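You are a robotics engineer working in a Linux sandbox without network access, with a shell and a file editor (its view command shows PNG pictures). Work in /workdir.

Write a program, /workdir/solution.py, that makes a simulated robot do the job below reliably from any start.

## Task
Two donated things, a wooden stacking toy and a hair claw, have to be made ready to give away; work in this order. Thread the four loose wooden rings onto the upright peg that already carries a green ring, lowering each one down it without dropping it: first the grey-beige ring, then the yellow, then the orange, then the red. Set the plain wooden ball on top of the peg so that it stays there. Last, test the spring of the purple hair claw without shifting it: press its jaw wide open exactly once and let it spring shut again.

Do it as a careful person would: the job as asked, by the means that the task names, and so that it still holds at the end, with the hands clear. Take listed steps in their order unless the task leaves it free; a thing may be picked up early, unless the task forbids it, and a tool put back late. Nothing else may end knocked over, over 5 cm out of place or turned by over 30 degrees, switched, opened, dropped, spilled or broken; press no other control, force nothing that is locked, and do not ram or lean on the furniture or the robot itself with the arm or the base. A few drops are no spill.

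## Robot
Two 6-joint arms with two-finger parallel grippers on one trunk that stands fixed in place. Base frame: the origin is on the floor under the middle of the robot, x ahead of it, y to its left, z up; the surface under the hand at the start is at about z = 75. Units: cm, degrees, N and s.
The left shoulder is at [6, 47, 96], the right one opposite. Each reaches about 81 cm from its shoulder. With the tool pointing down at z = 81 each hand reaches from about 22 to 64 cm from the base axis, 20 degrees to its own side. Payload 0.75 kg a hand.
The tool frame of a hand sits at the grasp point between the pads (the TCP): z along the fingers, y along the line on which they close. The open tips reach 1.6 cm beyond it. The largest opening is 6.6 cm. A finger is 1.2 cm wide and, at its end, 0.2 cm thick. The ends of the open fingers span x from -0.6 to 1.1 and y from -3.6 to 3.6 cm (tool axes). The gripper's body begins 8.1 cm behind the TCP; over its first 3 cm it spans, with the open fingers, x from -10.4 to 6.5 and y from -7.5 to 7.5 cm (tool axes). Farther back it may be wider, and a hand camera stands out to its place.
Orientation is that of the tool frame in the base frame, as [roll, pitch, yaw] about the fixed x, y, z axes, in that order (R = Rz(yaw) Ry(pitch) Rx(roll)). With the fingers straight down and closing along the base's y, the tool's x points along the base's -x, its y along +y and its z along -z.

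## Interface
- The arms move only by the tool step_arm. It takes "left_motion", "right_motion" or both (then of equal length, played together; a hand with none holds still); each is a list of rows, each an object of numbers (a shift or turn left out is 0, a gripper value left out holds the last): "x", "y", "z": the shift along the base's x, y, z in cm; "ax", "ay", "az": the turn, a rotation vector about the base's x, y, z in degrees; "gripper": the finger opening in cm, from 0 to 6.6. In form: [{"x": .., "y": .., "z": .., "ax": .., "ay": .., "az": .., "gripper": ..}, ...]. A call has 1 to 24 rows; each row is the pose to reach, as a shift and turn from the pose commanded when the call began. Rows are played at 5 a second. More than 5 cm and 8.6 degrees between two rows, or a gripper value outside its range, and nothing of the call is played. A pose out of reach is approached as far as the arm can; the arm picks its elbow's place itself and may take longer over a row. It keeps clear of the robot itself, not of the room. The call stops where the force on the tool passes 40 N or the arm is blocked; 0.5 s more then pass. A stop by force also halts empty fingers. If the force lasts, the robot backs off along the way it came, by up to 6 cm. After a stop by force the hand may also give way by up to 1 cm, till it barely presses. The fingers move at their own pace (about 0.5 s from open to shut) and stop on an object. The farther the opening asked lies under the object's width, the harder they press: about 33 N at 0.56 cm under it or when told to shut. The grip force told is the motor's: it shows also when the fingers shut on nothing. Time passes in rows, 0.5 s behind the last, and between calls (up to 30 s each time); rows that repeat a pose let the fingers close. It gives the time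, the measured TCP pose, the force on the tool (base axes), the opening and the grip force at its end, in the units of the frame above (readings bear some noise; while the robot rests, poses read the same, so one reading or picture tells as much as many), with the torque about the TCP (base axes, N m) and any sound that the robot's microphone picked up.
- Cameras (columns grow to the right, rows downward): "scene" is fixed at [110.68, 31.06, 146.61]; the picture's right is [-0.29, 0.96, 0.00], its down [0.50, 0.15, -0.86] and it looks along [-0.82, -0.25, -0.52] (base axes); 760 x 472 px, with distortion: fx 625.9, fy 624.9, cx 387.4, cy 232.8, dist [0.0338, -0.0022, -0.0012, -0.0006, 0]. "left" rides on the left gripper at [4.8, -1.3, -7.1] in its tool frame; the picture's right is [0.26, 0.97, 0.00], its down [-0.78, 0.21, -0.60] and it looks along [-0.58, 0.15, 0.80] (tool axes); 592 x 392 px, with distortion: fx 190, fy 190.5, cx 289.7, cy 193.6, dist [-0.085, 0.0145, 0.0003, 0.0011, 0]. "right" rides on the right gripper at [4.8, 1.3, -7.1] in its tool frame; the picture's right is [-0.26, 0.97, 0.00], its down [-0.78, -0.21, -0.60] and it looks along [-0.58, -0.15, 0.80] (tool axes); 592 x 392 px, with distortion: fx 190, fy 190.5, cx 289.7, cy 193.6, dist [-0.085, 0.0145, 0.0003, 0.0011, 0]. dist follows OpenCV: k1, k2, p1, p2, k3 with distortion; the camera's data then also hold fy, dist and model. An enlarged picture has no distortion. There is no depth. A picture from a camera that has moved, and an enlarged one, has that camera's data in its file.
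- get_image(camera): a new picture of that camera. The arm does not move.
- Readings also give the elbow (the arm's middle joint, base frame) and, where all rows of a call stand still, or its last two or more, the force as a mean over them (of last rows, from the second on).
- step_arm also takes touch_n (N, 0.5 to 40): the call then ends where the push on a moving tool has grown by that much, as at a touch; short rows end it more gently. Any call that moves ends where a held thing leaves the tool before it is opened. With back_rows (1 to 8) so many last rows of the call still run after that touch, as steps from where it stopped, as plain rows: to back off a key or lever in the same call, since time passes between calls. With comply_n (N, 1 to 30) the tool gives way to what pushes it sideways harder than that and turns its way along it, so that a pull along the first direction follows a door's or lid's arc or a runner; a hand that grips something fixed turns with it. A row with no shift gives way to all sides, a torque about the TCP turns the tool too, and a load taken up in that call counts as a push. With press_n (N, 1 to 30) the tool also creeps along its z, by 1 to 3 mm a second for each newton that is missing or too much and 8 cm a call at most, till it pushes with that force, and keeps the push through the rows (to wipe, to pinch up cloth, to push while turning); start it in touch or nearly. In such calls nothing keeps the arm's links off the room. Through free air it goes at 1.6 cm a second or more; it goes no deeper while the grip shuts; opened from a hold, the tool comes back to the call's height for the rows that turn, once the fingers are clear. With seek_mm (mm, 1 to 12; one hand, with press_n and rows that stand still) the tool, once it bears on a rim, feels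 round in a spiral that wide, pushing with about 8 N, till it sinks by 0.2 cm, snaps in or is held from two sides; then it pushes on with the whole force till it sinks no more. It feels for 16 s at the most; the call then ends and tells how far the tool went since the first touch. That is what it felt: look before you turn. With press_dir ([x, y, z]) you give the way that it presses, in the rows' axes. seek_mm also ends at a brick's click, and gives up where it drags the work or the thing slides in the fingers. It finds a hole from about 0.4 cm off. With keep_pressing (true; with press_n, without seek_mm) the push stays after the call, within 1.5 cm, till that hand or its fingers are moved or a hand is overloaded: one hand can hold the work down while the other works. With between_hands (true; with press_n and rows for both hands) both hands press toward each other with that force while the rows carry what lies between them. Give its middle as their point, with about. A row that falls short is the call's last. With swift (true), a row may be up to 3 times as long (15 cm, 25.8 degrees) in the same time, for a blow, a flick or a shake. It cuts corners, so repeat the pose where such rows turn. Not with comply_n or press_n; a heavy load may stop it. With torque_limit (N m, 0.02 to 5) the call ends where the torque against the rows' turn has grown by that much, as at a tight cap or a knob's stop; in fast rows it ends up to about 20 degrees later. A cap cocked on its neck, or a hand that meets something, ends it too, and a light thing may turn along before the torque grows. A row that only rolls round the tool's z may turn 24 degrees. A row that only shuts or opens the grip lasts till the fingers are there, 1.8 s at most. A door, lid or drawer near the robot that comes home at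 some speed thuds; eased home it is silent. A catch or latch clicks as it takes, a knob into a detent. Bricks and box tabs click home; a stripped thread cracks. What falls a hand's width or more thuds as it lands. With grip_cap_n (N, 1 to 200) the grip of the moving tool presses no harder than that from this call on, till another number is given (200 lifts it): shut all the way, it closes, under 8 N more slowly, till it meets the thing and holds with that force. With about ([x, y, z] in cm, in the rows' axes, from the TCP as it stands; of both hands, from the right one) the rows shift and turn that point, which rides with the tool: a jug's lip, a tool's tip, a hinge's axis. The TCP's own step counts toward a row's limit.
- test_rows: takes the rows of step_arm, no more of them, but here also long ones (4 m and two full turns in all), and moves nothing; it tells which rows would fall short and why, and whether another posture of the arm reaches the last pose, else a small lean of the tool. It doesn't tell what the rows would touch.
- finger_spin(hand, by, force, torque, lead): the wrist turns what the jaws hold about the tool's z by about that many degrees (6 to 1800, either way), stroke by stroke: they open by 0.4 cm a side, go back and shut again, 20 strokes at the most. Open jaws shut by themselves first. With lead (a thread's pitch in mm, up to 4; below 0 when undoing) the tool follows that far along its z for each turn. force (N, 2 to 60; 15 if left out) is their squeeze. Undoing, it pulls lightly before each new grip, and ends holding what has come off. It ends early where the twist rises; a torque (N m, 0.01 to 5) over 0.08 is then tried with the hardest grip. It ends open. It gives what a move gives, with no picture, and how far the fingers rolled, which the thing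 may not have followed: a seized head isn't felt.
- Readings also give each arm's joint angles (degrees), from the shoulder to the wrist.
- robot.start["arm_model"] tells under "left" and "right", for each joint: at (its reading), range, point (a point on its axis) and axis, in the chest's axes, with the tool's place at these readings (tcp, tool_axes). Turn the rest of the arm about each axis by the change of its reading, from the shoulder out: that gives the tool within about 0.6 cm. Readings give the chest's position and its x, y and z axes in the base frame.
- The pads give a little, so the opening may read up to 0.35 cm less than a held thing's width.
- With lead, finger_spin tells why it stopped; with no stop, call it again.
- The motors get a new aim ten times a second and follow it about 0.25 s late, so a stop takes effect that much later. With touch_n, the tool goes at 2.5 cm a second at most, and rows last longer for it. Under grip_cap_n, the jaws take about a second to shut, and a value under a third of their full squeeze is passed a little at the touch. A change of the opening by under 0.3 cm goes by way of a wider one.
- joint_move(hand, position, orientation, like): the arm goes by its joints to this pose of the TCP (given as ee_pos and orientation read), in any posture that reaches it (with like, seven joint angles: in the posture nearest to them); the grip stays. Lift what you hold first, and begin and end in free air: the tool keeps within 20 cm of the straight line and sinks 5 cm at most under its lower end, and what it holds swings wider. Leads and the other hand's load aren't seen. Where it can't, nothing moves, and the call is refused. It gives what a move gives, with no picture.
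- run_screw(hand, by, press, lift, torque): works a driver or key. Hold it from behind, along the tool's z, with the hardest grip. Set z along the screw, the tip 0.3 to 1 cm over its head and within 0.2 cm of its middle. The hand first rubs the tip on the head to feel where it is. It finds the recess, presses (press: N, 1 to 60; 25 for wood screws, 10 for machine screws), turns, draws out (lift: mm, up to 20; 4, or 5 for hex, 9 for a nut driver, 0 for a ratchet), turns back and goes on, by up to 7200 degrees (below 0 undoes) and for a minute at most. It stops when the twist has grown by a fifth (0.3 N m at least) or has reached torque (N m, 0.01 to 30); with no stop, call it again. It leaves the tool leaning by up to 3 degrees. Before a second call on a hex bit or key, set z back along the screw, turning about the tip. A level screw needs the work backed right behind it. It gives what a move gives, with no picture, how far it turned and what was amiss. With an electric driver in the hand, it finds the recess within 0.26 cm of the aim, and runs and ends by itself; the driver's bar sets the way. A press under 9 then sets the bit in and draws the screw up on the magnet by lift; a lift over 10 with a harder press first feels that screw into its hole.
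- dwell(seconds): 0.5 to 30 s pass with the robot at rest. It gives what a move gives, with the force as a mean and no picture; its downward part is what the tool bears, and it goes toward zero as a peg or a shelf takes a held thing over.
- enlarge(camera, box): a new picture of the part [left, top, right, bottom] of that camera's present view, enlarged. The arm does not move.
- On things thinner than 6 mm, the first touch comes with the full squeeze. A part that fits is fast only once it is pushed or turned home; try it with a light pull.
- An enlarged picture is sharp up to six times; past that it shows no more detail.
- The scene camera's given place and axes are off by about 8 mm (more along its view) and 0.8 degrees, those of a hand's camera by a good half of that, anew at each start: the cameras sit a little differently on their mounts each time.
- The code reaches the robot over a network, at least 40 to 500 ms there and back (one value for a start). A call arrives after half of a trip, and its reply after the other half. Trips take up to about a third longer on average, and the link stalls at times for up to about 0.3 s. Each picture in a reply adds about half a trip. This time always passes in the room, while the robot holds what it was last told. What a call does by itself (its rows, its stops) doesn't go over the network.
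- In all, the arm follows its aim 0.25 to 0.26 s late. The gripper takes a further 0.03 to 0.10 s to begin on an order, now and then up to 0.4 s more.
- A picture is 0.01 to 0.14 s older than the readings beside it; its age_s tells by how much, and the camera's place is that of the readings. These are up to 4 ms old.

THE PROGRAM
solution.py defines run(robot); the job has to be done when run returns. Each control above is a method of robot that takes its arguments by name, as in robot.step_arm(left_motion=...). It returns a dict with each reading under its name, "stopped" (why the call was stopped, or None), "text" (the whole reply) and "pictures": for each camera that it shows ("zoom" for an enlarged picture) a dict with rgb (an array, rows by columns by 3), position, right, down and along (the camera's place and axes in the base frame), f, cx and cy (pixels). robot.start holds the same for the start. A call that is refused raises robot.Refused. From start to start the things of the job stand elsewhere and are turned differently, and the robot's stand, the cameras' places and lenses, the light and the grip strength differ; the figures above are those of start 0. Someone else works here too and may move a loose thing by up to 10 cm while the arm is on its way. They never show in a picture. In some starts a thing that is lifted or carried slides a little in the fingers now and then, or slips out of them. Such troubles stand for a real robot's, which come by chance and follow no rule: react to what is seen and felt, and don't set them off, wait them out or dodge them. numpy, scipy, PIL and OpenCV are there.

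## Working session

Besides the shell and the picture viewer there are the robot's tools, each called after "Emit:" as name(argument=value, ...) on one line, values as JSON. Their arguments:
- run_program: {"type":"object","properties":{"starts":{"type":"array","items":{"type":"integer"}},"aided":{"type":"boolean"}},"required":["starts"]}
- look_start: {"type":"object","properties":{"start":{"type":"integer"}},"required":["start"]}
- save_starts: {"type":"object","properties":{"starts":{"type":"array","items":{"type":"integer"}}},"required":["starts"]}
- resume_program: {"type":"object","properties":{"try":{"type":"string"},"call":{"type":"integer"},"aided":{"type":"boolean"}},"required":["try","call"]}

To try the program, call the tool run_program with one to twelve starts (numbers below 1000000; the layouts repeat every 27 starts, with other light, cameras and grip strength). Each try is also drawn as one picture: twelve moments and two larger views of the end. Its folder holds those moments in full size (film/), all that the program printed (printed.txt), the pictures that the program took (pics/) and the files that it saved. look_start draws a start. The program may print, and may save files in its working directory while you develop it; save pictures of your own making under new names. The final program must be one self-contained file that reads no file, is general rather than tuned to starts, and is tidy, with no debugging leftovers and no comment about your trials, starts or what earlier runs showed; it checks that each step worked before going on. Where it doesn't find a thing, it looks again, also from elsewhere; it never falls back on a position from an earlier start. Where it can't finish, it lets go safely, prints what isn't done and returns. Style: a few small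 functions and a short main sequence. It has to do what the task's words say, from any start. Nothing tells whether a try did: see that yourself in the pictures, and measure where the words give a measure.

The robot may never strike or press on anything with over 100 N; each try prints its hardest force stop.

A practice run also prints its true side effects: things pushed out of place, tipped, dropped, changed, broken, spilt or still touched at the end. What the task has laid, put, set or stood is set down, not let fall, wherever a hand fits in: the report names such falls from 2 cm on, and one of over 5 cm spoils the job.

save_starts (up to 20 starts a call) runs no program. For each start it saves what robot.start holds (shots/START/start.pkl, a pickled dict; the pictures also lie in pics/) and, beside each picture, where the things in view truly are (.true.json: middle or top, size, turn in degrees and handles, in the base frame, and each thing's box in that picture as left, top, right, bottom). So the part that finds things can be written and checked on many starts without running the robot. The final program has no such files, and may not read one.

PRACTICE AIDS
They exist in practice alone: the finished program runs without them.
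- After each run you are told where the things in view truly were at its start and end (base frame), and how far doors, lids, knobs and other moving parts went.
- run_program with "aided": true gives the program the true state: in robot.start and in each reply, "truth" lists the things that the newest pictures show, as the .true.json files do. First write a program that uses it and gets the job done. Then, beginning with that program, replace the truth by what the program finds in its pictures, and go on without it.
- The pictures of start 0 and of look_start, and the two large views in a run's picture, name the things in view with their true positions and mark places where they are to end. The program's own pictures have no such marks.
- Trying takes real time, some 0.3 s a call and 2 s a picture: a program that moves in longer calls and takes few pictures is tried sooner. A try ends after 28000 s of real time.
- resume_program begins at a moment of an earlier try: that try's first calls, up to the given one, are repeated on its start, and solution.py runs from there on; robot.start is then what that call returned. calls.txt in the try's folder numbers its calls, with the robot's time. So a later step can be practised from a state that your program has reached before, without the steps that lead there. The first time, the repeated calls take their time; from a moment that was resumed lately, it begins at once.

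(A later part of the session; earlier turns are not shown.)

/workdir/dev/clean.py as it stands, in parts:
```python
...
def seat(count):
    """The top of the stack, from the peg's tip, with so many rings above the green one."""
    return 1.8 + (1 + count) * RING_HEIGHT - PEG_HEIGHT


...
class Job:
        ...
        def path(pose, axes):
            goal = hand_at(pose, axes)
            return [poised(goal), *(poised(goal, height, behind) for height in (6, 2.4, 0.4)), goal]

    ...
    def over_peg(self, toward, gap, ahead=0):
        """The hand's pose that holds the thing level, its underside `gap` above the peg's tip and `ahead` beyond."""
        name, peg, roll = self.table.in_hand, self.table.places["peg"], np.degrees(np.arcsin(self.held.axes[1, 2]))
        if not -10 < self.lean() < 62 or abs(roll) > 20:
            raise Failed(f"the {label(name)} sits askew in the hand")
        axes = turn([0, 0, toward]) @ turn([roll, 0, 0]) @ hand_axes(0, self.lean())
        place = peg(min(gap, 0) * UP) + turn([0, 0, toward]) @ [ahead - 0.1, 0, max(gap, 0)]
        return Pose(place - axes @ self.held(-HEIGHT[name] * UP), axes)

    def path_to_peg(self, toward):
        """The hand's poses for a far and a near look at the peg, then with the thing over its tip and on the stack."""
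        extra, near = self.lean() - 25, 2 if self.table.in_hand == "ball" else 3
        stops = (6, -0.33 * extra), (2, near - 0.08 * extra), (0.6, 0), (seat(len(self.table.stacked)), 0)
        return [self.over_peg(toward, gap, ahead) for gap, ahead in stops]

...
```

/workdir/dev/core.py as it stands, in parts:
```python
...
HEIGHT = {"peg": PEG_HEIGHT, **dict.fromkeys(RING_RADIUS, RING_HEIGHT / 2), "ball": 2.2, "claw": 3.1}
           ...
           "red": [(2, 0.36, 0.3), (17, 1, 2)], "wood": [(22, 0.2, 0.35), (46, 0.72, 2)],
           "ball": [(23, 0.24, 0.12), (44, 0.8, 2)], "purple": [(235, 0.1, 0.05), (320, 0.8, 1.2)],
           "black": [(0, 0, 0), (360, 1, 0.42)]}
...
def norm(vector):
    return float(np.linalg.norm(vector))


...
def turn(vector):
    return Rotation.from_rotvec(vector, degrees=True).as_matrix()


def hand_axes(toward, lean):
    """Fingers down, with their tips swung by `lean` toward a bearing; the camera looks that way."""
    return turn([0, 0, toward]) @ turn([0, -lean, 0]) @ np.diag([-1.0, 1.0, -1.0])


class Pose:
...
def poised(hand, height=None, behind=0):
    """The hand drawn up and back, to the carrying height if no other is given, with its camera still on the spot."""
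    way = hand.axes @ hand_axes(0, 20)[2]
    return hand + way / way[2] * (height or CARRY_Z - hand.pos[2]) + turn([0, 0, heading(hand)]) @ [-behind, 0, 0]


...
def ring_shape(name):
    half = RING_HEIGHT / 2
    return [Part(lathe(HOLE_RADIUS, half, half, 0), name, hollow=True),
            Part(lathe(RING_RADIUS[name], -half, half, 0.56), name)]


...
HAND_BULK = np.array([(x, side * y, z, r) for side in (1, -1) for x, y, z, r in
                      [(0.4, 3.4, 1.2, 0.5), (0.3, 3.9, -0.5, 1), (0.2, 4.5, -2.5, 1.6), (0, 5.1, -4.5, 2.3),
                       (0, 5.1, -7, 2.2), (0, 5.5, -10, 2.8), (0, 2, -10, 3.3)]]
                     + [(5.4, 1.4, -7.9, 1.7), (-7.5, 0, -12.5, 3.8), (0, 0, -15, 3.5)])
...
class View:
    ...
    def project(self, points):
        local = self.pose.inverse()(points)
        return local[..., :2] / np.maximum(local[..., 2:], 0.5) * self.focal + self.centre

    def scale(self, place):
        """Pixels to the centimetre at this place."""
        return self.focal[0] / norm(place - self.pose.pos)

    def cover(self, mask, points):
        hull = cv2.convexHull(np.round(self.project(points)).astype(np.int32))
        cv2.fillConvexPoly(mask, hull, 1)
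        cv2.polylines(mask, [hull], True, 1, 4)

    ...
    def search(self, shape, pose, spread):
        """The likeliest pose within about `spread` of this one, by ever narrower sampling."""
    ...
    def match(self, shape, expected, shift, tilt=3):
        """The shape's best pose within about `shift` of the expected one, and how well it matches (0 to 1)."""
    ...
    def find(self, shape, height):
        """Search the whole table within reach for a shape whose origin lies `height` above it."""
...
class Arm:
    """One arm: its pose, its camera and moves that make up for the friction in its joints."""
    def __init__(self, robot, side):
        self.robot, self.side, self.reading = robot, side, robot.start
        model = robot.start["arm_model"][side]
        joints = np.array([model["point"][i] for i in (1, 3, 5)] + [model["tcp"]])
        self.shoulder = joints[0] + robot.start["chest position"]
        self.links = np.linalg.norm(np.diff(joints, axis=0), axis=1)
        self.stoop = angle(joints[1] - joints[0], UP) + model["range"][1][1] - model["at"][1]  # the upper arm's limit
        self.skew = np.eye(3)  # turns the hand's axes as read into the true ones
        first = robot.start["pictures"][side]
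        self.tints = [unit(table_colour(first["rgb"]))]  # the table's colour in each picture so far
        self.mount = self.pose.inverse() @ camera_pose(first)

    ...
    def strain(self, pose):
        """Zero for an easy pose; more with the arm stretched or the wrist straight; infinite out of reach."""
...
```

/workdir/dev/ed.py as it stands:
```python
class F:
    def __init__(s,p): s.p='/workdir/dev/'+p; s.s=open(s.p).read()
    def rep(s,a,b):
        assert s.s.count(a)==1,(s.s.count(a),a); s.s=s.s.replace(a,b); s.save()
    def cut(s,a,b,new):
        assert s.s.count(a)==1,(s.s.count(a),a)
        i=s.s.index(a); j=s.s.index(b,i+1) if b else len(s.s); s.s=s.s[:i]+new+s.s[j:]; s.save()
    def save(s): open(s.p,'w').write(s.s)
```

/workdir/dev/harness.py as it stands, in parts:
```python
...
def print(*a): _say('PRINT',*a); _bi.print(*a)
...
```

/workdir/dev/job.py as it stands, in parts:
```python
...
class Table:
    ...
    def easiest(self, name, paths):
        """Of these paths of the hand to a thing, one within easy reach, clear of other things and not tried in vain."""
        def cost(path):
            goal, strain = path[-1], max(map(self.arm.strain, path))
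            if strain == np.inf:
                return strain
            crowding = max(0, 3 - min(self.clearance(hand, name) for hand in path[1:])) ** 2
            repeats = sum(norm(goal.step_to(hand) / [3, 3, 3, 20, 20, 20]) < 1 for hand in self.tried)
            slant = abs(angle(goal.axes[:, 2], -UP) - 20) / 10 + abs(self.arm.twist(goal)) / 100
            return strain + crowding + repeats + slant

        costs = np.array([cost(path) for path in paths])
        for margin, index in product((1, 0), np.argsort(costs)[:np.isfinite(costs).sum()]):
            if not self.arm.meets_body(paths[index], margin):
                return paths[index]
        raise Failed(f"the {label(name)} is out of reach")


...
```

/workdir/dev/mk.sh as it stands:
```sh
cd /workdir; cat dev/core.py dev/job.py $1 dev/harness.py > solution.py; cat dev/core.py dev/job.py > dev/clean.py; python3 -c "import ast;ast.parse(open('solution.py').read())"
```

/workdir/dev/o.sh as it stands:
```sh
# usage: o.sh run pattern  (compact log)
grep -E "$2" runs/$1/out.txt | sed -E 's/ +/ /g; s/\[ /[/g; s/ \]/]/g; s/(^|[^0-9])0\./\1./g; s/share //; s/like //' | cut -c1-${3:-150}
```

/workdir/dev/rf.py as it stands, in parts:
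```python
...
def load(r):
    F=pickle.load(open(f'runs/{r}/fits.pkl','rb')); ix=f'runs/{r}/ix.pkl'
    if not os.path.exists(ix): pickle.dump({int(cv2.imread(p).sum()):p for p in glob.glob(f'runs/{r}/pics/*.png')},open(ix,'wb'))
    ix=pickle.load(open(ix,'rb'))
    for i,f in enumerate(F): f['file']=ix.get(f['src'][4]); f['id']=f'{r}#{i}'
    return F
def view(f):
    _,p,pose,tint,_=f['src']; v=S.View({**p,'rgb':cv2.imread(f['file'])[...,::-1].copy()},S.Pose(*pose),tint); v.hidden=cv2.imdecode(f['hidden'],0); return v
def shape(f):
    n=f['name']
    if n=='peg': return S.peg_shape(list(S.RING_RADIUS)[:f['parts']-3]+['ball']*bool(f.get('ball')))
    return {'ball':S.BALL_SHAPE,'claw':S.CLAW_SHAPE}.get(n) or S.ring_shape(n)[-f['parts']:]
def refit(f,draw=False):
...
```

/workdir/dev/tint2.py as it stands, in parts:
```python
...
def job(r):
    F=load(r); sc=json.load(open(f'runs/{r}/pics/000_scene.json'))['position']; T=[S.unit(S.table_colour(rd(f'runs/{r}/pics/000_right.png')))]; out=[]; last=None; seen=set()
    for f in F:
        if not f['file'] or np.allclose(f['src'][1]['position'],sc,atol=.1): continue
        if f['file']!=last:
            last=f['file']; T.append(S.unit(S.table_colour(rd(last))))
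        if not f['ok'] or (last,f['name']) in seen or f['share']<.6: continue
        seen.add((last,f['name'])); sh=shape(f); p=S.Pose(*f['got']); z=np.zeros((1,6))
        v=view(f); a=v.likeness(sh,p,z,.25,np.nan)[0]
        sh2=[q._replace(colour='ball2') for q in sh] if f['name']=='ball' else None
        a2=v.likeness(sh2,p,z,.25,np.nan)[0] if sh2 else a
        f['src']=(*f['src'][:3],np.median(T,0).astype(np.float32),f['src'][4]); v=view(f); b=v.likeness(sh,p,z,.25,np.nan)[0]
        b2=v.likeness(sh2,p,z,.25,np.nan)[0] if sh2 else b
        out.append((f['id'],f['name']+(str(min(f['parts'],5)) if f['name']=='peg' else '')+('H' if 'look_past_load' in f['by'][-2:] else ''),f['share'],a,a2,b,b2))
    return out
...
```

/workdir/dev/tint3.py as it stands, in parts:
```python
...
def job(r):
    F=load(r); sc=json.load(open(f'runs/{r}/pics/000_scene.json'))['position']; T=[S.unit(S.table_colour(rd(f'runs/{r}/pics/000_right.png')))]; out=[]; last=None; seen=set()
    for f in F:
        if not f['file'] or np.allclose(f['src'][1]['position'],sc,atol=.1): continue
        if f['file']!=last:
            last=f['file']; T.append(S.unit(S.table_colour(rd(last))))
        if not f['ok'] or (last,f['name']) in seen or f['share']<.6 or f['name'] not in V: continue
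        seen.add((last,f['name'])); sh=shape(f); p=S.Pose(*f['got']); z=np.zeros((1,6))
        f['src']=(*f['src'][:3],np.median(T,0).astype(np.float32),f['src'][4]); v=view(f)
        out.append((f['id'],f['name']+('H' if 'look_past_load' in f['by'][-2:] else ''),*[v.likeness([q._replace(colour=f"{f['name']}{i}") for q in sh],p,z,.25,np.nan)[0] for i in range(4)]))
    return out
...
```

```bash
cd /workdir; cat > dev/fp.py <<'E'
import sys,glob,json; sys.path.insert(0,'dev')
from rf import *
import warnings; warnings.simplefilter('ignore')
def job(r):
    F=load(r); sc=json.load(open(f'runs/{r}/pics/000_scene.json'))['position']; G={}; out=[]
    for f in F:
        if f['file'] and (np.allclose(f['src'][1]['position'],sc,atol=.1) or 'right' in f['file']) and f['ok'] and f['true'] is not None and S.norm(f['got'][0]-f['true'])<3.5: G.setdefault(f['file'],{})[f['name']]=f
    files=[k for k in G if len(G[k])>2]; files=[files[1],files[-2]]+[k for k in files if 'right' in k]
    for k in files:
        for n in ('orange','red','ball'):
            f=next(iter(G[k].values())); sh=S.BALL_SHAPE if n=='ball' else S.ring_shape(n)
            for hide in ((0,1) if n in G[k] else (1,)):
                v=view(f)
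                if 'peg' in G[k]:
                    for q in shape(G[k]['peg']): v.cover(v.hidden,S.Pose(*G[k]['peg']['got'])(q.points))
                if hide and n in G[k]: v.cover(v.hidden,S.Pose(*G[k][n]['got'])(sh[-1].points*1.1))
                sc_=[]; m=v.match
                def g(*a,**kk): o=m(*a,**kk); sc_.append(o); return o
                v.match=g; p=v.find(sh,S.HEIGHT[n]); best=max(sc_,key=lambda o:o[1],default=(None,0))
                out.append((r,k.split('/')[-1],n,hide,round(float(best[1]),2),p is not None and (hide or S.norm(p.pos-G[k][n]['got'][0])<2.5),best[0] and best[0].pos.round(0)))
    return out
runs=[p.split('/')[1] for p in sorted(glob.glob('runs/02[247]_*/fits.pkl'))]
with Pool(2) as p: R=sum(p.map(job,runs),[])
for n in ('orange','red','ball'):
    for h in (0,1):
        A=[r for r in R if r[2]==n and r[3]==h]; s=sorted(r[4] for r in A); print(n,h,len(A),s[-6:] if h else s[:6],[r for r in A if bool(r[5])==bool(h)])
E
time python3 dev/fp.py
```

```text
orange 0 36 [0.85, 0.85, 0.87, 0.87, 0.97, 0.97] []
orange 1 55 [0.53, 0.53, 0.55, 0.57, 0.59, 0.59] []
red 0 51 [0.74, 0.74, 0.77, 0.77, 0.83, 0.83] []
red 1 55 [0.35, 0.37, 0.53, 0.53, 0.53, 0.53] []
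ball 0 46 [0.69, 0.71, 0.72, 0.76, 0.76, 0.8] [('022_start18', '122_zoom.png', 'ball', 0, 0.69, False, array([63., -9., 77.])), ('022_start20', '013_zoom.png', 'ball', 0, 0.72, False, array([50., -0., 77.])), ('022_start20', '210_zoom.png', 'ball', 0, 0.71, False, array([ 75., -34.,  77.])), ('024_start34', '184_zoom.png', 'ball', 0, 0.76, False, array([39., -3., 77.])), ('024_start38', '072_zoom.png', 'ball', 0, 0.76, False, array([44.,  3., 77.]))]
ball 1 55 [0.71, 0.71, 0.73, 0.74, 0.74, 0.76] []
real	0m53.972s
user	1m34.501s
sys	0m0.795s
```

```bash
cd /workdir; sed -e "s/for n in ('orange','red','ball')/for n in ('ball',)/" -e "s/^def job/S.COLOURS['ball']=eval(sys.argv[1])\ndef job/" -e "s/\[r for r in A if bool(r\[5\])==bool(h)\]/[(r[0][4:],r[1][:3],r[4]) for r in A if bool(r[5])==bool(h)], [(r[4],r[6]) for r in A if h and r[4]>.7]/" dev/fp.py > dev/fp2.py; for c in "[(26,.26,.18),(43,.75,2)]" "[(24.5,.26,.12),(43,.78,2)]" "[(23,.24,.12),(44,.8,2)]"; do echo $c; python3 dev/fp2.py $c; done
```

```text
[(26,.26,.18),(43,.75,2)]
ball 0 46 [0.69, 0.69, 0.72, 0.76, 0.79, 0.79] [('start18', '122', 0.69), ('start19', '158', 0.79), ('start20', '013', 0.72), ('start20', '210', 0.69), ('start34', '184', 0.79), ('start38', '072', 0.76)] []
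ball 1 55 [0.67, 0.68, 0.69, 0.69, 0.71, 0.73] [] [(0.73, array([ 74., -34.,  77.])), (0.71, array([ 74., -34.,  77.]))]
[(24.5,.26,.12),(43,.78,2)]
ball 0 46 [0.69, 0.7, 0.72, 0.76, 0.79, 0.81] [('start18', '122', 0.69), ('start20', '013', 0.72), ('start20', '210', 0.7), ('start34', '184', 0.79), ('start38', '072', 0.76)] []
ball 1 55 [0.7, 0.7, 0.71, 0.71, 0.73, 0.75] [] [(0.75, array([ 74., -34.,  77.])), (0.73, array([ 74., -34.,  77.])), (0.71, array([ 75., -32.,  77.])), (0.71, array([ 75., -32.,  77.]))]
[(23,.24,.12),(44,.8,2)]
ball 0 46 [0.69, 0.71, 0.72, 0.76, 0.76, 0.8] [('start18', '122', 0.69), ('start20', '013', 0.72), ('start20', '210', 0.71), ('start34', '184', 0.76), ('start38', '072', 0.76)] []
ball 1 55 [0.71, 0.71, 0.73, 0.74, 0.74, 0.76] [] [(0.71, array([ 75., -34.,  77.])), (0.73, array([ 74., -34.,  77.])), (0.76, array([44.,  5., 77.])), (0.74, array([ 39., -33.,  77.])), (0.74, array([ 39., -33.,  77.])), (0.71, array([ 75., -34.,  77.])), (0.71, array([ 75., -32.,  77.])), (0.71, array([ 75., -32.,  77.]))]
```

```bash
cd /workdir/dev; python3 - <<'E'
from ed import F
c=F('core.py')
c.rep('"ball": [(23, 0.24, 0.12), (44, 0.8, 2)]','"ball": [(24.5, 0.26, 0.12), (43, 0.78, 2)]')
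j=F('job.py')
j.rep('''                return paths[index]
        raise Failed''','''                return paths[index]
        del self.places[name]
        raise Failed''')
E
cd ..; sh dev/mk.sh; sed -e "s/^S.COLOURS\['ball2'\].*/S.COLOURS['ball2']=S.COLOURS['ball']/" -e "s/or f\['share'\]<.6:/or f['share']<.6 or f['name']!='ball':/" dev/tint2.py > dev/tint4.py; python3 dev/tint4.py
```

```text
ball 150 [0.78 0.86 0.94] [0.93 0.95 1.  ] [0.93 0.95 1.  ] [0.79 0.95 1.  ] [0.79 0.95 1.  ]
ballH 135 [0.72 0.83 0.96] [0.72 0.78 0.93] [0.72 0.78 0.93] [0.75 0.83 0.93] [0.75 0.83 0.93]
```

Emit:
run_program(starts=[110,111,120,121,122,123], aided=true)

```text
start 110: the program ran to its end; ended at 380 s after 220 calls; force stops 0; side effects: none; picture: runs/028_start110/film.png
truly, at the start (base frame, cm): stacking ring middle [52.7, -18.2, 75.9], turned -160.0 degrees; stacking peg middle [39.0, -23.0, 81.3], turned -90.0 degrees; stacking ring middle [42.0, -13.0, 75.9], turned -90.0 degrees; stacking ring middle [38.0, -32.8, 75.9], turned 19.0 degrees; stacking ring middle [30.2, -22.2, 75.9], turned 24.0 degrees; wooden ball middle [49.2, 4.4, 77.2], turned 150.0 degrees; hair claw jaw middle [35.8, 0.0, 76.7], turned to -0.0 degrees (shut 0.0, open 60.0); hair claw middle [33.4, 0.0, 77.2], turned -90.0 degrees; stacking ring middle [39.0, -23.0, 77.7], turned -90.0 degrees; song book middle [56.1, -33.0, 75.6], turned -102.0 degrees; nail polish bottle cap middle [57.3, -55.5, 79.5], turned -90.0 degrees; nail polish bottle middle [53.1, -56.7, 78.6], turned -90.0 degrees; nail polish bottle cap middle [47.7, -63.9, 79.5], turned -90.0 degrees; nail polish bottle middle [57.3, -55.5, 78.6], turned -90.0 degrees; nail polish bottle middle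 [50.1, -61.8, 78.6], turned -90.0 degrees; gift box lid middle [54.9, 27.0, 83.9], turned -88.0 degrees
truly, at the end (base frame, cm): stacking ring middle [38.8, -23.1, 79.6], turned -178.0 degrees; stacking peg middle [38.9, -23.0, 81.3], turned -90.0 degrees; stacking ring middle [38.7, -23.1, 81.4], turned -98.0 degrees; stacking ring middle [38.7, -23.1, 83.3], turned -38.0 degrees; stacking ring middle [38.8, -23.1, 85.1], turned 93.0 degrees; wooden ball middle [38.9, -23.1, 88.3], turned 141.0 degrees; hair claw jaw middle [36.0, 0.0, 76.7], turned to -0.0 degrees (shut 0.0, open 60.0); hair claw middle [33.5, 0.1, 77.2], turned -92.0 degrees; stacking ring middle [38.9, -23.0, 77.7], turned -90.0 degrees; gift box lid middle [54.9, 27.0, 83.9], turned -88.0 degrees; packing card middle [47.0, 59.0, 75.0], turned -90.0 degrees; gift box middle [54.9, 27.0, 79.8], turned -88.0 degrees; ink pad middle [59.0, 55.0, 75.8], turned -90.0 degrees; rubber stamp middle [57.0, 65.0, 78.9], turned -90.0 degrees; song book middle [56.1, -33.0, 75.6], turned -102.0 degrees; kitchen scale tare button middle [68.4, 51.5, 76.9], slid to -0.0 (shut 0.0, open 0.2)
truly, parts that move: hair claw jaw turns from 0 (shut) to 60 (open) degrees: -0 at the start, -0 to 60 on the way, -0 at the end; kitchen scale tare button slides from 0 (shut) to 2 (open) mm: -0 at the start, -0 to -0 on the way, -0 at the end; rear wheels turns from 0 (shut) to 360 (open) degrees: -0 at the start, -0 to -0 on the way, -0 at the end; front wheels turns from 0 (shut) to 360 (open) degrees: -0 at the start, -0 to -0 on the way, -0 at the end
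Trying again: the ball is not where it was.

start 111: the program ran to its end; ended at 437 s after 228 calls; force stops 0; side effects: none; picture: runs/028_start111/film.png
truly, at the start (base frame, cm): stacking ring middle [59.1, -22.6, 75.9], turned -118.0 degrees; stacking peg middle [44.0, -28.0, 81.3], turned -90.0 degrees; stacking ring middle [45.9, -19.2, 75.9], turned -103.0 degrees; stacking ring middle [39.6, -38.0, 75.9], turned -126.0 degrees; stacking ring middle [34.3, -29.5, 75.9], turned 87.0 degrees; wooden ball middle [57.9, -0.5, 77.2], turned 164.0 degrees; hair claw jaw middle [40.8, -5.0, 76.7], turned to -0.0 degrees (shut 0.0, open 60.0); packing card middle [52.0, 54.0, 75.0], turned -90.0 degrees; ink pad middle [64.0, 50.0, 75.8], turned -90.0 degrees; rubber stamp middle [62.0, 60.0, 78.9], turned -90.0 degrees; gift box lid middle [59.9, 22.0, 83.9], turned -88.0 degrees; gift box middle [59.9, 22.0, 79.8], turned -88.0 degrees; stacking ring middle [44.0, -28.0, 77.7], turned -90.0 degrees; kitchen scale tare button middle [73.4, 46.5, 76.9], slid to -0.0 (shut 0.0, open 0.2)
truly, at the end (base frame, cm): stacking ring middle [43.3, -28.3, 79.6], turned -116.0 degrees; stacking peg middle [43.5, -28.2, 81.3], turned -90.0 degrees; stacking ring middle [43.5, -28.3, 81.4], turned -11.0 degrees; stacking ring middle [43.4, -28.3, 83.3], turned 168.0 degrees; stacking ring middle [43.4, -28.3, 85.1], turned 134.0 degrees; wooden ball middle [43.5, -28.3, 88.3], turned 141.0 degrees; hair claw jaw middle [40.8, -4.9, 76.7], turned to -0.0 degrees (shut 0.0, open 60.0); hair claw middle [38.4, -4.9, 77.2], turned -90.0 degrees; stacking ring middle [43.5, -28.3, 77.7], turned -90.0 degrees; packing card middle [52.0,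 54.0, 75.0], turned -90.0 degrees; gift box lid middle [59.9, 22.0, 83.9], turned -88.0 degrees; ink pad middle [64.0, 50.0, 75.8], turned -90.0 degrees; rubber stamp middle [62.0, 60.0, 78.9], turned -90.0 degrees; gift box middle [59.9, 22.0, 79.8], turned -88.0 degrees; kitchen scale tare button middle [73.4, 46.5, 76.9], slid to -0.0 (shut 0.0, open 0.2); song book middle [61.1, -38.0, 75.6], turned -102.0 degrees
truly, parts that move: hair claw jaw turns from 0 (shut) to 60 (open) degrees: -0 at the start, -0 to 60 on the way, -0 at the end; kitchen scale tare button slides from 0 (shut) to 2 (open) mm: -0 at the start, -0 to -0 on the way, -0 at the end; rear wheels turns from 0 (shut) to 360 (open) degrees: -0 at the start, -0 to -0 on the way, -0 at the end; front wheels turns from 0 (shut) to 360 (open) degrees: -0 at the start, -0 to -0 on the way, -0 at the end

start 120: the program ran to its end; ended at 375 s after 209 calls; force stops 0; side effects: none; picture: runs/028_start120/film.png
truly, at the start (base frame, cm): stacking ring middle [62.2, -16.6, 75.9], turned -170.0 degrees; stacking peg middle [42.7, -22.8, 81.3], turned 72.0 degrees; stacking ring middle [47.4, -11.9, 75.9], turned -98.0 degrees; stacking ring middle [37.0, -32.9, 75.9], turned 17.0 degrees; stacking ring middle [30.6, -22.3, 75.9], turned -55.0 degrees; wooden ball middle [50.5, 3.8, 77.2], turned 2.0 degrees; hair claw jaw middle [40.8, 0.0, 76.7], turned to -0.0 degrees (shut 0.0, open 60.0); hair claw middle [38.4, 0.0, 77.2], turned -90.0 degrees; stacking ring middle [42.7, -22.8, 77.7], turned 72.0 degrees; gift box lid middle [59.9, 27.0, 83.9], turned -88.0 degrees
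truly, at the end (base frame, cm): stacking ring middle [42.8, -23.0, 79.6], turned -175.0 degrees; stacking peg middle [42.7, -22.8, 81.3], turned 72.0 degrees; stacking ring middle [42.8, -22.9, 81.4], turned -108.0 degrees; stacking ring middle [42.9, -23.0, 83.3], turned -54.0 degrees; stacking ring middle [42.9, -22.9, 85.1], turned 14.0 degrees; wooden ball middle [42.9, -22.9, 88.3], turned -23.0 degrees; hair claw jaw middle [41.0, 0.1, 76.7], turned to -0.0 degrees (shut 0.0, open 60.0); hair claw middle [38.5, 0.1, 77.2], turned -90.0 degrees; stacking ring middle [42.7, -22.9, 77.7], turned 72.0 degrees; gift box lid middle [59.9, 27.0, 83.9], turned -88.0 degrees; gift box middle [59.9, 27.0, 79.8], turned -88.0 degrees; packing card middle [52.0, 59.0, 75.0], turned -90.0 degrees; ink pad middle [64.0, 55.0, 75.8], turned -90.0 degrees; rubber stamp middle [62.0, 65.0, 78.9], turned -90.0 degrees; song book middle [61.1, -33.0, 75.6], turned -102.0 degrees
truly, parts that move: hair claw jaw turns from 0 (shut) to 60 (open) degrees: -0 at the start, -0 to 60 on the way, -0 at the end; rear wheels turns from 0 (shut) to 360 (open) degrees: -0 at the start, -0 to -0 on the way, -0 at the end; front wheels turns from 0 (shut) to 360 (open) degrees: -0 at the start, -0 to -0 on the way, -0 at the end

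start 121: the program ran to its end; ended at 444 s after 217 calls; force stops 0; side effects: none; picture: runs/028_start121/film.png
truly, at the start (base frame, cm): stacking ring middle [62.0, -18.1, 75.9], turned 129.0 degrees; stacking peg middle [39.0, -23.0, 81.3], turned -90.0 degrees; stacking ring middle [40.8, -12.9, 75.9], turned -45.0 degrees; stacking ring middle [26.7, -39.5, 75.9], turned -12.0 degrees; stacking ring middle [24.6, -27.1, 75.9], turned -32.0 degrees; wooden ball middle [56.4, 4.4, 77.2], turned -108.0 degrees; hair claw jaw middle [35.8, 0.0, 76.7], turned to -0.0 degrees (shut 0.0, open 60.0); gift box lid middle [54.9, 27.0, 83.9], turned -88.0 degrees; packing card middle [47.0, 59.0, 75.0], turned -90.0 degrees; ink pad middle [59.0, 55.0, 75.8], turned -90.0 degrees; gift box middle [54.9, 27.0, 79.8], turned -88.0 degrees; rubber stamp middle [57.0, 65.0, 78.9], turned -90.0 degrees; kitchen scale tare button middle [68.4, 51.5, 76.9], slid to -0.0 (shut 0.0, open 0.2); stacking ring middle [39.0, -23.0, 77.7], turned -90.0 degrees; nail polish bottle cap middle [53.1, -56.7, 79.5], turned -90.0 degrees; nail polish bottle cap middle [52.5, -59.7, 79.5], turned -90.0 degrees
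truly, at the end (base frame, cm): stacking ring middle [38.8, -23.0, 79.6], turned 127.0 degrees; stacking peg middle [39.0, -23.0, 81.3], turned -90.0 degrees; stacking ring middle [38.8, -23.1, 81.4], turned 46.0 degrees; stacking ring middle [38.9, -22.8, 83.3], turned -101.0 degrees; stacking ring middle [38.8, -23.0, 85.1], turned -153.0 degrees; wooden ball middle [38.9, -22.9, 88.3], turned -135.0 degrees; hair claw jaw middle [35.7, 0.1, 76.7], turned to -0.0 degrees (shut 0.0, open 60.0); hair claw middle [33.3, 0.1, 77.2], turned -89.0 degrees; stacking ring middle [39.0, -23.0, 77.7], turned -90.0 degrees; gift box lid middle [54.9, 27.0, 83.9], turned -88.0 degrees; packing card middle [47.0, 59.0, 75.0], turned -90.0 degrees; ink pad middle [59.0, 55.0, 75.8], turned -90.0 degrees; gift box middle [54.9, 27.0, 79.8], turned -88.0 degrees; rubber stamp middle [57.0, 65.0, 78.9], turned -90.0 degrees; kitchen scale tare button middle [68.4, 51.5, 76.9], slid to -0.0 (shut 0.0, open 0.2); song book middle [56.1, -33.0, 75.6], turned -102.0 degrees
truly, parts that move: hair claw jaw turns from 0 (shut) to 60 (open) degrees: -0 at the start, -0 to 60 on the way, -0 at the end; kitchen scale tare button slides from 0 (shut) to 2 (open) mm: -0 at the start, -0 to -0 on the way, -0 at the end; rear wheels turns from 0 (shut) to 360 (open) degrees: -0 at the start, -0 to -0 on the way, -0 at the end; front wheels turns from 0 (shut) to 360 (open) degrees: -0 at the start, -0 to -0 on the way, -0 at the end

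start 122: the program ran to its end; ended at 372 s after 266 calls; force stops 0; side effects: none; picture: runs/028_start122/film.png
truly, at the start (base frame, cm): stacking ring middle [45.4, -16.4, 75.9], turned -32.0 degrees; stacking peg middle [34.0, -23.0, 81.3], turned -90.0 degrees; stacking ring middle [35.6, -12.9, 75.9], turned 119.0 degrees; stacking ring middle [30.6, -34.1, 75.9], turned -162.0 degrees; stacking ring middle [25.2, -21.2, 75.9], turned 105.0 degrees; wooden ball middle [37.6, 0.6, 77.2], turned -48.0 degrees; hair claw jaw middle [30.8, 0.0, 76.7], turned to -0.0 degrees (shut 0.0, open 60.0); hair claw middle [28.4, 0.0, 77.2], turned -90.0 degrees; stacking ring middle [34.0, -23.0, 77.7], turned -90.0 degrees; gift box lid middle [49.9, 27.0, 83.9], turned -88.0 degrees; song book middle [51.1, -33.0, 75.6], turned -102.0 degrees; nail polish bottle cap middle [48.1, -56.7, 79.5], turned -90.0 degrees; nail polish bottle cap middle [52.3, -55.5, 79.5], turned -90.0 degrees; nail polish bottle cap middle [47.5, -59.7, 79.5], turned -90.0 degrees; nail polish bottle cap middle [50.8, -58.2, 79.5], turned -90.0 degrees; gift box middle [49.9, 27.0, 79.8], turned -88.0 degrees
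truly, at the end (base frame, cm): stacking ring middle [34.0, -23.3, 79.6], turned -80.0 degrees; stacking peg middle [34.0, -23.1, 81.3], turned -90.0 degrees; stacking ring middle [34.0, -23.3, 81.4], turned -149.0 degrees; stacking ring middle [34.1, -23.2, 83.3], turned 111.0 degrees; stacking ring middle [34.0, -23.1, 85.1], turned 13.0 degrees; wooden ball middle [34.0, -23.2, 88.3], turned -14.0 degrees; hair claw jaw middle [30.9, 0.3, 76.7], turned to -0.0 degrees (shut 0.0, open 60.0); hair claw middle [28.5, 0.3, 77.2], turned -90.0 degrees; stacking ring middle [34.0, -23.1, 77.7], turned -90.0 degrees; gift box lid middle [49.9, 27.0, 83.9], turned -88.0 degrees; packing card middle [42.0, 59.0, 75.0], turned -90.0 degrees; ink pad middle [54.0, 55.0, 75.8], turned -90.0 degrees; gift box middle [49.9, 27.0, 79.8], turned -88.0 degrees; rubber stamp middle [52.0, 65.0, 78.9], turned -90.0 degrees; song book middle [51.1, -33.0, 75.6], turned -102.0 degrees
truly, parts that move: hair claw jaw turns from 0 (shut) to 60 (open) degrees: -0 at the start, -0 to 60 on the way, -0 at the end; rear wheels turns from 0 (shut) to 360 (open) degrees: -0 at the start, -0 to -0 on the way, -0 at the end; front wheels turns from 0 (shut) to 360 (open) degrees: -0 at the start, -0 to -0 on the way, -0 at the end

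start 123: the program ran to its end; ended at 415 s after 230 calls; force stops 0; side effects: none; picture: runs/028_start123/film.png
truly, at the start (base frame, cm): stacking ring middle [61.3, -17.2, 75.9], turned -33.0 degrees; stacking peg middle [44.0, -23.0, 81.3], turned -90.0 degrees; stacking ring middle [47.0, -11.3, 75.9], turned 166.0 degrees; stacking ring middle [44.9, -31.8, 75.9], turned 155.0 degrees; stacking ring middle [33.4, -26.4, 75.9], turned 93.0 degrees; wooden ball middle [52.6, 2.3, 77.2], turned -150.0 degrees; hair claw jaw middle [40.8, 0.0, 76.7], turned to -0.0 degrees (shut 0.0, open 60.0); stacking ring middle [44.0, -23.0, 77.7], turned -90.0 degrees; gift box lid middle [59.9, 27.0, 83.9], turned -88.0 degrees; packing card middle [52.0, 59.0, 75.0], turned -90.0 degrees; ink pad middle [64.0, 55.0, 75.8], turned -90.0 degrees; gift box middle [59.9, 27.0, 79.8], turned -88.0 degrees; rubber stamp middle [62.0, 65.0, 78.9], turned -90.0 degrees
truly, at the end (base frame, cm): stacking ring middle [44.1, -23.3, 79.6], turned -49.0 degrees; stacking peg middle [44.0, -23.1, 81.3], turned -90.0 degrees; stacking ring middle [43.9, -23.3, 81.4], turned 158.0 degrees; stacking ring middle [44.0, -23.2, 83.3], turned 106.0 degrees; stacking ring middle [44.0, -23.2, 85.1], turned 160.0 degrees; wooden ball middle [44.1, -23.2, 88.3], turned -154.0 degrees; hair claw jaw middle [40.9, 0.1, 76.7], turned to -0.0 degrees (shut 0.0, open 60.0); hair claw middle [38.4, 0.1, 77.2], turned -90.0 degrees; stacking ring middle [44.0, -23.1, 77.7], turned -90.0 degrees; gift box lid middle [59.9, 27.0, 83.9], turned -88.0 degrees; gift box middle [59.9, 27.0, 79.8], turned -88.0 degrees; packing card middle [52.0, 59.0, 75.0], turned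 -90.0 degrees; ink pad middle [64.0, 55.0, 75.8], turned -90.0 degrees; rubber stamp middle [62.0, 65.0, 78.9], turned -90.0 degrees; song book middle [61.1, -33.0, 75.6], turned -102.0 degrees
truly, parts that move: hair claw jaw turns from 0 (shut) to 60 (open) degrees: -0 at the start, -0 to 60 on the way, -0 at the end; rear wheels turns from 0 (shut) to 360 (open) degrees: -0 at the start, -0 to -0 on the way, -0 at the end; front wheels turns from 0 (shut) to 360 (open) degrees: -0 at the start, -0 to -0 on the way, -0 at the end
```

```bash
cd /workdir; sh dev/o.sh 028_start110 'fit#1[3-9][0-9] ball|PRINT' 130 | head -14; python3 - <<'E'
import sys; sys.path.insert(0,'dev')
from rf import *
F=load('028_start110'); f=[f for f in F if f['name']=='ball' and 'see' in f['by'] and f['share']<.6][0]; print(f['id'],f['file'],f['src'][1])
v=view(f); o=refit(f,True); p=S.Pose(o['pos']); c=v.project(p.pos).astype(int)
R=[]; r=v.refine
def g(*a,**k): R.append(r(*a,**k)); print('refine from',a[1].pos-f['true'],'to',R[-1][0].pos-f['true'],R[-1][1]); return R[-1]
v.refine=g; v.match(S.BALL_SHAPE,S.Pose(*f['expected']),*f['a'])
crop=lambda im: cv2.resize(im[max(0,c[1]-130):c[1]+130,c[0]-110:c[0]+110],None,fx=2.5,fy=2.5,interpolation=cv2.INTER_NEAREST)
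cv2.imwrite('view/a.png',np.hstack([crop(o['im']),crop(cv2.cvtColor(np.uint8(v.masks['ball']*255),8))])); print(v.scale(p.pos))
E
```

```text
167 291s fit#135 ball 1.00 1.00 ok d [.7 -1.05 -.9] [. -. -.] err [.66 .01 -1.15] true [49.2, 4.4, 77.2] tilt 0
168 291s fit#137 ball .88 1.00 ok d [.74 -1.62 -.41] [-. -. -.] err [.7 -.56 -.66] true [49.2, 4.4, 77.2] tilt 0
171 298s fit#138 ball .06 .00 NO d [-.07 . -.12] [-. -. .] err [4.23 4.24 -.78] true [45.6, -.4, 77.2] tilt 0
171 298s PRINT Trying again: the ball is not where it was.
173 302s fit#140 ball .65 1.00 ok d [.27 .17 -.13] [-. . .] err [-.13 -.63 -.13] true [45.6, -.4, 77.2] tilt 0
173 302s fit#141 ball .94 1.00 ok d [-.11 .12 -.56] [-. . .] err [.29 -.28 -.56] true [45.6, -.4, 77.2] tilt 0
176 305s fit#144 ball 1.00 1.00 ok d [.47 .23 -.57] [-. . .] err [.76 -.06 -1.13] true [45.6, -.4, 77.2] tilt 0
177 305s fit#146 ball .95 1.00 ok d [.35 .11 .12] [-. . -.] err [.64 -.17 -.43] true [45.6, -.4, 77.2] tilt 0
180 311s fit#147 ball .96 1.00 ok d [-.21 -.3 .02] [-. . .] err [.43 -.47 -.42] true [45.6, -.4, 77.2] tilt 0
182 314s fit#148 ball .96 1.00 ok d [-.05 -.01 .07] [-. -. .] err [.38 -.48 -.35] true [45.6, -.4, 77.2] tilt 0
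184 317s fit#149 ball 1.00 1.00 ok d [-.04 -.03 .06] [-. . .] err [.34 -.51 -.29] true [45.6, -.4, 77.2] tilt 0
186 319s fit#150 ball .99 1.00 ok d [-.02 -.02 -.01] [-. . .] err [.32 -.53 -.31] true [45.6, -.4, 77.2] tilt 0
191 328s fit#151 ball .96 .93 ok d [-.04 -.04 .01] [. . .] err [.11 -.24 -.29] true [38.6, -23.0, 94.6] tilt 2
193 332s fit#153 ball .93 .92 ok d [-. -. .01] [. . .] err [.12 -.35 -.29] true [40.4, -22.1, 92.1] tilt 1
028_start110#138 runs/028_start110/pics/207_zoom.png {'position': array([43.17, -2.79, 86.29]), 'right': array([-0.64,  0.75,  0.15]), 'down': array([0.36, 0.13, 0.92]), 'along': array([ 0.68,  0.64, -0.35]), 'f': 539.2, 'cx': 349.8, 'cy': 493.5, 'age_s': 0.044}
refine from [ 4.3   4.24 -0.66] to [ 4.23  4.24 -0.78] 0.06
refine from [ 4.46  2.27 -0.98] to [ 4.33  4.2  -0.64] 0.02
refine from [ 2.22  3.23 -2.91] to [ 4.32  4.2  -0.65] 0.04
39.88407553303234
```

View /workdir/view/a.png

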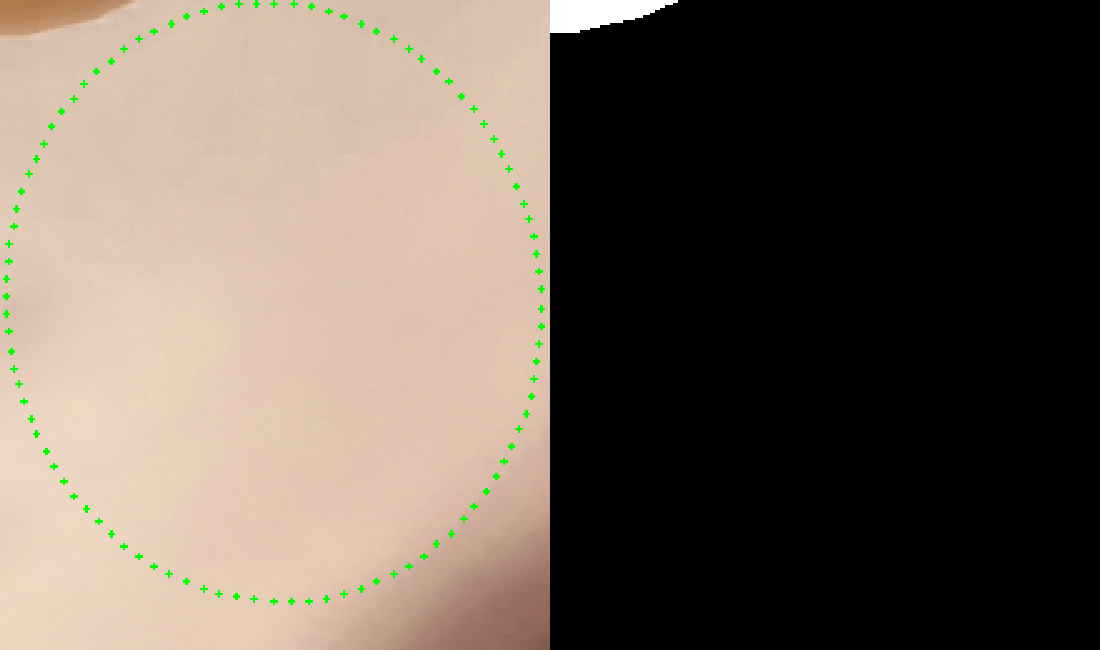

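```bash
cd /workdir; python3 - <<'E'
import glob,re,numpy as np
for p in sorted(glob.glob('runs/0*/out.txt')):
    if p[5:8] in('023','025'): continue
    last={}
    for l in open(p):
        m=re.search(r'fit#\d+ (\S+) .*true \[([^\]]*)\]',l)
        if m:
            n,t=m[1],np.array(eval(m[2]))
            if n in last and abs(t[2]-last[n][2])<.05 and (t[2]<78.2 or n=='peg') and np.hypot(*(t-last[n])[:2])>1.5: d=lambda q:round(float(np.hypot(q[0]-6,q[1]+47))); print(p[5:-8],n,last[n][:2],t[:2],d(last[n]),d(t),'|',round(float(np.hypot(*t[:2]))))
            last[n]=t
E
sh dev/o.sh 028_start111 'fit#[0-9]+ peg|> (pick|lower|let_go)' 200 | sed -E 's/fit#([0-9]+) peg.*true/\1/' | awk '{k=$4" "$5; if ($3==">"|| k!=p) printf "%s | ", $0; if($3!=">") p=k}'
```

```text
010_start5 grey-beige [ 51.2 -21.7] [ 55.7 -26. ] 52 54 | 61
013_start17 orange [ 43.1 -32.2] [ 36.4 -31.4] 40 34 | 48
015_start24 grey-beige [ 50.4 -16.3] [ 54.9 -19.7] 54 56 | 58
021_start12 orange [ 37.  -32.9] [ 29.7 -32.8] 34 28 | 44
021_start16 yellow [ 47. -13.] [ 42.  -11.8] 53 50 | 44
021_start24 orange [ 38.4 -39.2] [ 33.1 -31.7] 33 31 | 46
021_start9 grey-beige [ 60.2 -18.1] [ 69.7 -16.1] 61 71 | 72
022_start19 grey-beige [ 62.4 -16.8] [ 57.9 -20.6] 64 58 | 61
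024_start36 orange [ 37.1 -36.3] [ 29.4 -33.1] 33 27 | 44
024_start37 red [ 24.1 -30.7] [ 30.5 -34.2] 24 28 | 46
028_start110 ball [49.2  4.4] [45.6 -0.4] 67 61 | 46
028_start111 grey-beige [ 59.1 -22.6] [ 56.6 -17.1] 58 59 | 59
 1 0s 0 [44.0, -28.0, 81.3] tilt 0 |  10 13s > let_go |  10 13s > pick grey-beige |  45 76s > lower 26.532501154908953 |  53 95s 52 [43.9, -28.0, 81.3] tilt 0 |  53 95s > let_go |  57 104s > let_go |  57 104s > pick yellow |  87 157s > lower 26.688537313647608 |  89 161s 79 [43.8, -28.1, 81.3] tilt 1 |  93 170s 85 [43.6, -28.0, 81.4] tilt 2 |  95 175s 88 [43.5, -28.1, 81.4] tilt 1 |  95 175s > let_go |  99 184s 89 [43.6, -28.1, 81.3] tilt 0 |  99 184s > let_go |  99 184s > pick orange | 130 242s > lower 26.724148826595407 | 132 246s 108 [43.6, -28.2, 81.3] tilt 0 | 134 251s 111 [43.5, -28.2, 81.3] tilt 1 | 136 257s 114 [43.6, -28.2, 81.3] tilt 0 | 136 257s > let_go | 140 266s > let_go | 140 266s > pick red | 166 313s > lower 26.70919959813807 | 170 322s 136 [43.5, -28.3, 81.3] tilt 1 | 170 322s > let_go | 174 331s 137 [43.6, -28.2, 81.3] tilt 0 | 174 331s > let_go | 174 331s > pick ball | 200 380s > lower 6.649990040382395 | 202 385s 157 [43.4, -28.3, 81.4] tilt 1 | 204 389s 160 [43.5, -28.3, 81.3] tilt 0 | 204 389s > let_go | 208 397s 161 [43.5, -28.2, 81.3] tilt 0 | 208 397s > let_go | 227 432s > let_go | 
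```

```bash
cd /workdir; cat > dev/off.py <<'E'
import glob,re,sys,numpy as np
np.set_printoptions(precision=2,suppress=True)
D={}
for p in sorted(sum((glob.glob(f'runs/{a}*/out.txt') for a in sys.argv[1:]),[])):
    cur=None; rec={}; seq=[]; mode=None
    for l in open(p):
        w=l.split()
        if len(w)<4: continue
        if w[2]=='>' and w[3]=='pick': cur=w[4]
        if w[2]=='>' and w[3]=='align': h=np.radians(float(w[4])); seq=[]; mode=1
        m=re.search(r'fit#\d+ (\S+) .*err \[([^\]]*)\] true \[([^\]]*)\] tilt (\d+)',l)
        if m and mode:
            e=np.array(m[2].split(),float); t=np.array(eval(m[3]))
            if m[1]==cur: rec=(e,t)
            elif m[1]=='peg':
                R=np.array([[np.cos(h),np.sin(h)],[-np.sin(h),np.cos(h)]]); seq.append(np.r_[R@(rec[1]-t)[:2],R@(rec[0]-e)[:2],int(m[4]),R@t[:2]])
        if w[2]=='<' and w[3]=='lower':
            mode=None
            for i,s in enumerate(seq[2:]): D.setdefault((cur,i),[]).append(np.r_[s[:5],s[5:]-seq[0][5:]])
for k,v in D.items(): v=np.array(v); print(k,len(v),'off',v[:,:2].mean(0),v[:,:2].std(0),'measerr',v[:,2:4].mean(0),v[:,2:4].std(0),'tilt',v[:,4].mean().round(2),'drag',v[:,5:].mean(0))
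E
python3 dev/off.py 024 027 028
python3 - <<'E'
import sys,pickle; sys.path.insert(0,'/workdir/dev'); import clean as S, numpy as np
class R: pass
r=R(); r.start=pickle.load(open('/workdir/shots/0/start.pkl','rb')); a=S.Arm(r,'right'); print(a.links,a.stoop,a.shoulder)
for n in ('grey-beige','ball'):
  for lean in (45,50,55,60):
    best=0
    for d in np.arange(55,80,.25):
        ax=S.hand_axes(40,lean); pos=a.shoulder*[1,1,0]+S.turn([0,0,40])@[d,0,75+S.HEIGHT[n]]
        depth = 0.6 if n == "ball" else 1.6 + (0.7 + 0.414 * ax[2, 0]) / ax[2, 2]
        g=S.Pose(pos-ax@[.45,0,depth],ax)
        if max(a.strain(g),a.strain(S.poised(g)))<np.inf: best=d
    print(n,lean,best,(g(S.HAND_BULK[:,:3])[:,2]-S.HAND_BULK[:,3]-75)[2:].min().round(1))
E
```

```text
('grey-beige', 0) 18 off [-0.03 -0.04] [0.07 0.06] measerr [-0.14  0.04] [0.06 0.04] tilt 0.0 drag [0. 0.]
('grey-beige', 1) 18 off [-0.04 -0.02] [0.12 0.11] measerr [-0.12  0.05] [0.06 0.03] tilt 0.0 drag [0. 0.]
('grey-beige', 2) 18 off [-0.03 -0.03] [0.13 0.08] measerr [-0.24  0.04] [0.06 0.05] tilt 0.0 drag [0. 0.]
('grey-beige', 3) 18 off [ 0.04 -0.  ] [0.08 0.08] measerr [-0.13  0.03] [0.05 0.07] tilt 0.06 drag [ 0.01 -0.01]
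('grey-beige', 4) 18 off [-0.11 -0.  ] [0.11 0.06] measerr [-0.1   0.03] [0.09 0.11] tilt 0.0 drag [-0.02  0.  ]
('yellow', 0) 18 off [-0.05 -0.03] [0.08 0.08] measerr [0.02 0.02] [0.13 0.04] tilt 0.0 drag [0. 0.]
('yellow', 1) 18 off [-0.05 -0.04] [0.11 0.09] measerr [0.05 0.03] [0.16 0.06] tilt 0.06 drag [-0.01 -0.  ]
('yellow', 2) 18 off [-0.15 -0.03] [0.11 0.08] measerr [0.08 0.05] [0.23 0.09] tilt 0.11 drag [-0.02 -0.01]
('yellow', 3) 18 off [-0.11 -0.03] [0.15 0.08] measerr [0.02 0.01] [0.17 0.06] tilt 0.28 drag [-0.04  0.  ]
('yellow', 4) 18 off [-0.15  0.02] [0.08 0.07] measerr [0.04 0.01] [0.13 0.08] tilt 0.06 drag [-0.04  0.01]
('orange', 0) 18 off [-0.03 -0.05] [0.06 0.1 ] measerr [ 0.08 -0.01] [0.11 0.04] tilt 0.0 drag [0. 0.]
('orange', 1) 18 off [-0.09 -0.02] [0.1  0.08] measerr [ 0.1  -0.01] [0.11 0.1 ] tilt 0.0 drag [-0. -0.]
('orange', 2) 18 off [-0.18 -0.01] [0.08 0.08] measerr [0.16 0.04] [0.16 0.13] tilt 0.11 drag [-0.03 -0.  ]
('orange', 3) 18 off [-0.14 -0.01] [0.1  0.11] measerr [ 0.17 -0.  ] [0.15 0.07] tilt 0.17 drag [-0.02 -0.01]
('red', 0) 18 off [-0.05 -0.  ] [0.08 0.07] measerr [ 0.11 -0.02] [0.13 0.08] tilt 0.0 drag [0. 0.]
('red', 1) 18 off [-0.14  0.  ] [0.08 0.11] measerr [0.15 0.01] [0.12 0.12] tilt 0.0 drag [0. 0.]
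('red', 2) 18 off [-0.16  0.01] [0.11 0.1 ] measerr [0.17 0.03] [0.17 0.16] tilt 0.28 drag [-0.04 -0.01]
('ball', 0) 18 off [-0.03 -0.02] [0.09 0.06] measerr [0.   0.04] [0.1  0.09] tilt 0.0 drag [0. 0.]
('ball', 1) 18 off [-0.08  0.01] [0.11 0.08] measerr [0.   0.06] [0.13 0.12] tilt 0.17 drag [-0.02 -0.01]
('ball', 2) 18 off [-0.1  -0.05] [0.11 0.11] measerr [0.04 0.08] [0.14 0.14] tilt 0.06 drag [-0.03 -0.02]
[30.58482957 30.00376143 19.98049299] 97.94790637102395 [  6.   -46.99  96.01]
grey-beige 45 73.75 0.3
grey-beige 50 75.0 0.3
grey-beige 55 0 0.3
grey-beige 60 0 -0.7
ball 45 73.5 1.3
ball 50 74.75 1.4
ball 55 0 1.3
ball 60 0 0.5
```

```bash
cd /workdir/dev; python3 - <<'E'
from ed import F
j=F('job.py')
j.rep('[ahead - 0.1, 0, max(gap, 0)]','[ahead, 0, max(gap, 0)]')
j.rep('(0.6, 0), (seat(','(0.6, -0.1), (seat(')
E
cd ..; sh dev/mk.sh; cp dev/clean.py solution.py; cp dev/clean.py dev/final_v2.py; awk 'length>120' solution.py; diff dev/final_v1.py solution.py
```

```text
23,25c23,25
<            "yellow": [(40, 0.5, 0.35), (60, 1, 2)], "orange": [(17, 0.5, 0.35), (31, 1, 2)],
<            "red": [(2, 0.42, 0.3), (17, 1, 2)], "wood": [(22, 0.2, 0.35), (46, 0.72, 2)],
<            "ball": [(26, 0.26, 0.18), (43, 0.75, 2)], "purple": [(235, 0.1, 0.05), (320, 0.8, 1.2)],
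---
>            "yellow": [(40, 0.5, 0.35), (60, 1, 2)], "orange": [(17, 0.44, 0.35), (31, 1, 2)],
>            "red": [(2, 0.36, 0.3), (17, 1, 2)], "wood": [(22, 0.2, 0.35), (46, 0.72, 2)],
>            "ball": [(24.5, 0.26, 0.12), (43, 0.78, 2)], "purple": [(235, 0.1, 0.05), (320, 0.8, 1.2)],
353,355c353,355
<         self.lens = robot.start["pictures"][side]
<         self.tint = table_colour(self.lens["rgb"])
<         self.mount = self.pose.inverse() @ camera_pose(self.lens)
---
>         first = robot.start["pictures"][side]
>         self.tints = [unit(table_colour(first["rgb"]))]  # the table's colour in each picture so far
>         self.mount = self.pose.inverse() @ camera_pose(first)
365a366,369
>     @property
>     def tint(self):
>         return np.median(self.tints, axis=0)
> 
483,484c487,491
<             return self.robot.get_image(camera=self.side)["pictures"][self.side]
<         return enlarged(self.robot, self.side, self.pose @ self.mount, points)
---
>             picture = self.robot.get_image(camera=self.side)["pictures"][self.side]
>         else:
>             picture = enlarged(self.robot, self.side, self.pose @ self.mount, points)
>         self.tints.append(unit(table_colour(picture["rgb"])))
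>         return picture
608a616
>         del self.places[name]
752c760
<         place = peg(min(gap, 0) * UP) + turn([0, 0, toward]) @ [ahead - 0.1, 0, max(gap, 0)]
---
>         place = peg(min(gap, 0) * UP) + turn([0, 0, toward]) @ [ahead, 0, max(gap, 0)]
758c766
<         stops = (6, -0.33 * extra), (2, near - 0.08 * extra), (0.6, 0), (seat(len(self.table.stacked)), 0)
---
>         stops = (6, -0.33 * extra), (2, near - 0.08 * extra), (0.6, -0.1), (seat(len(self.table.stacked)), 0)
```

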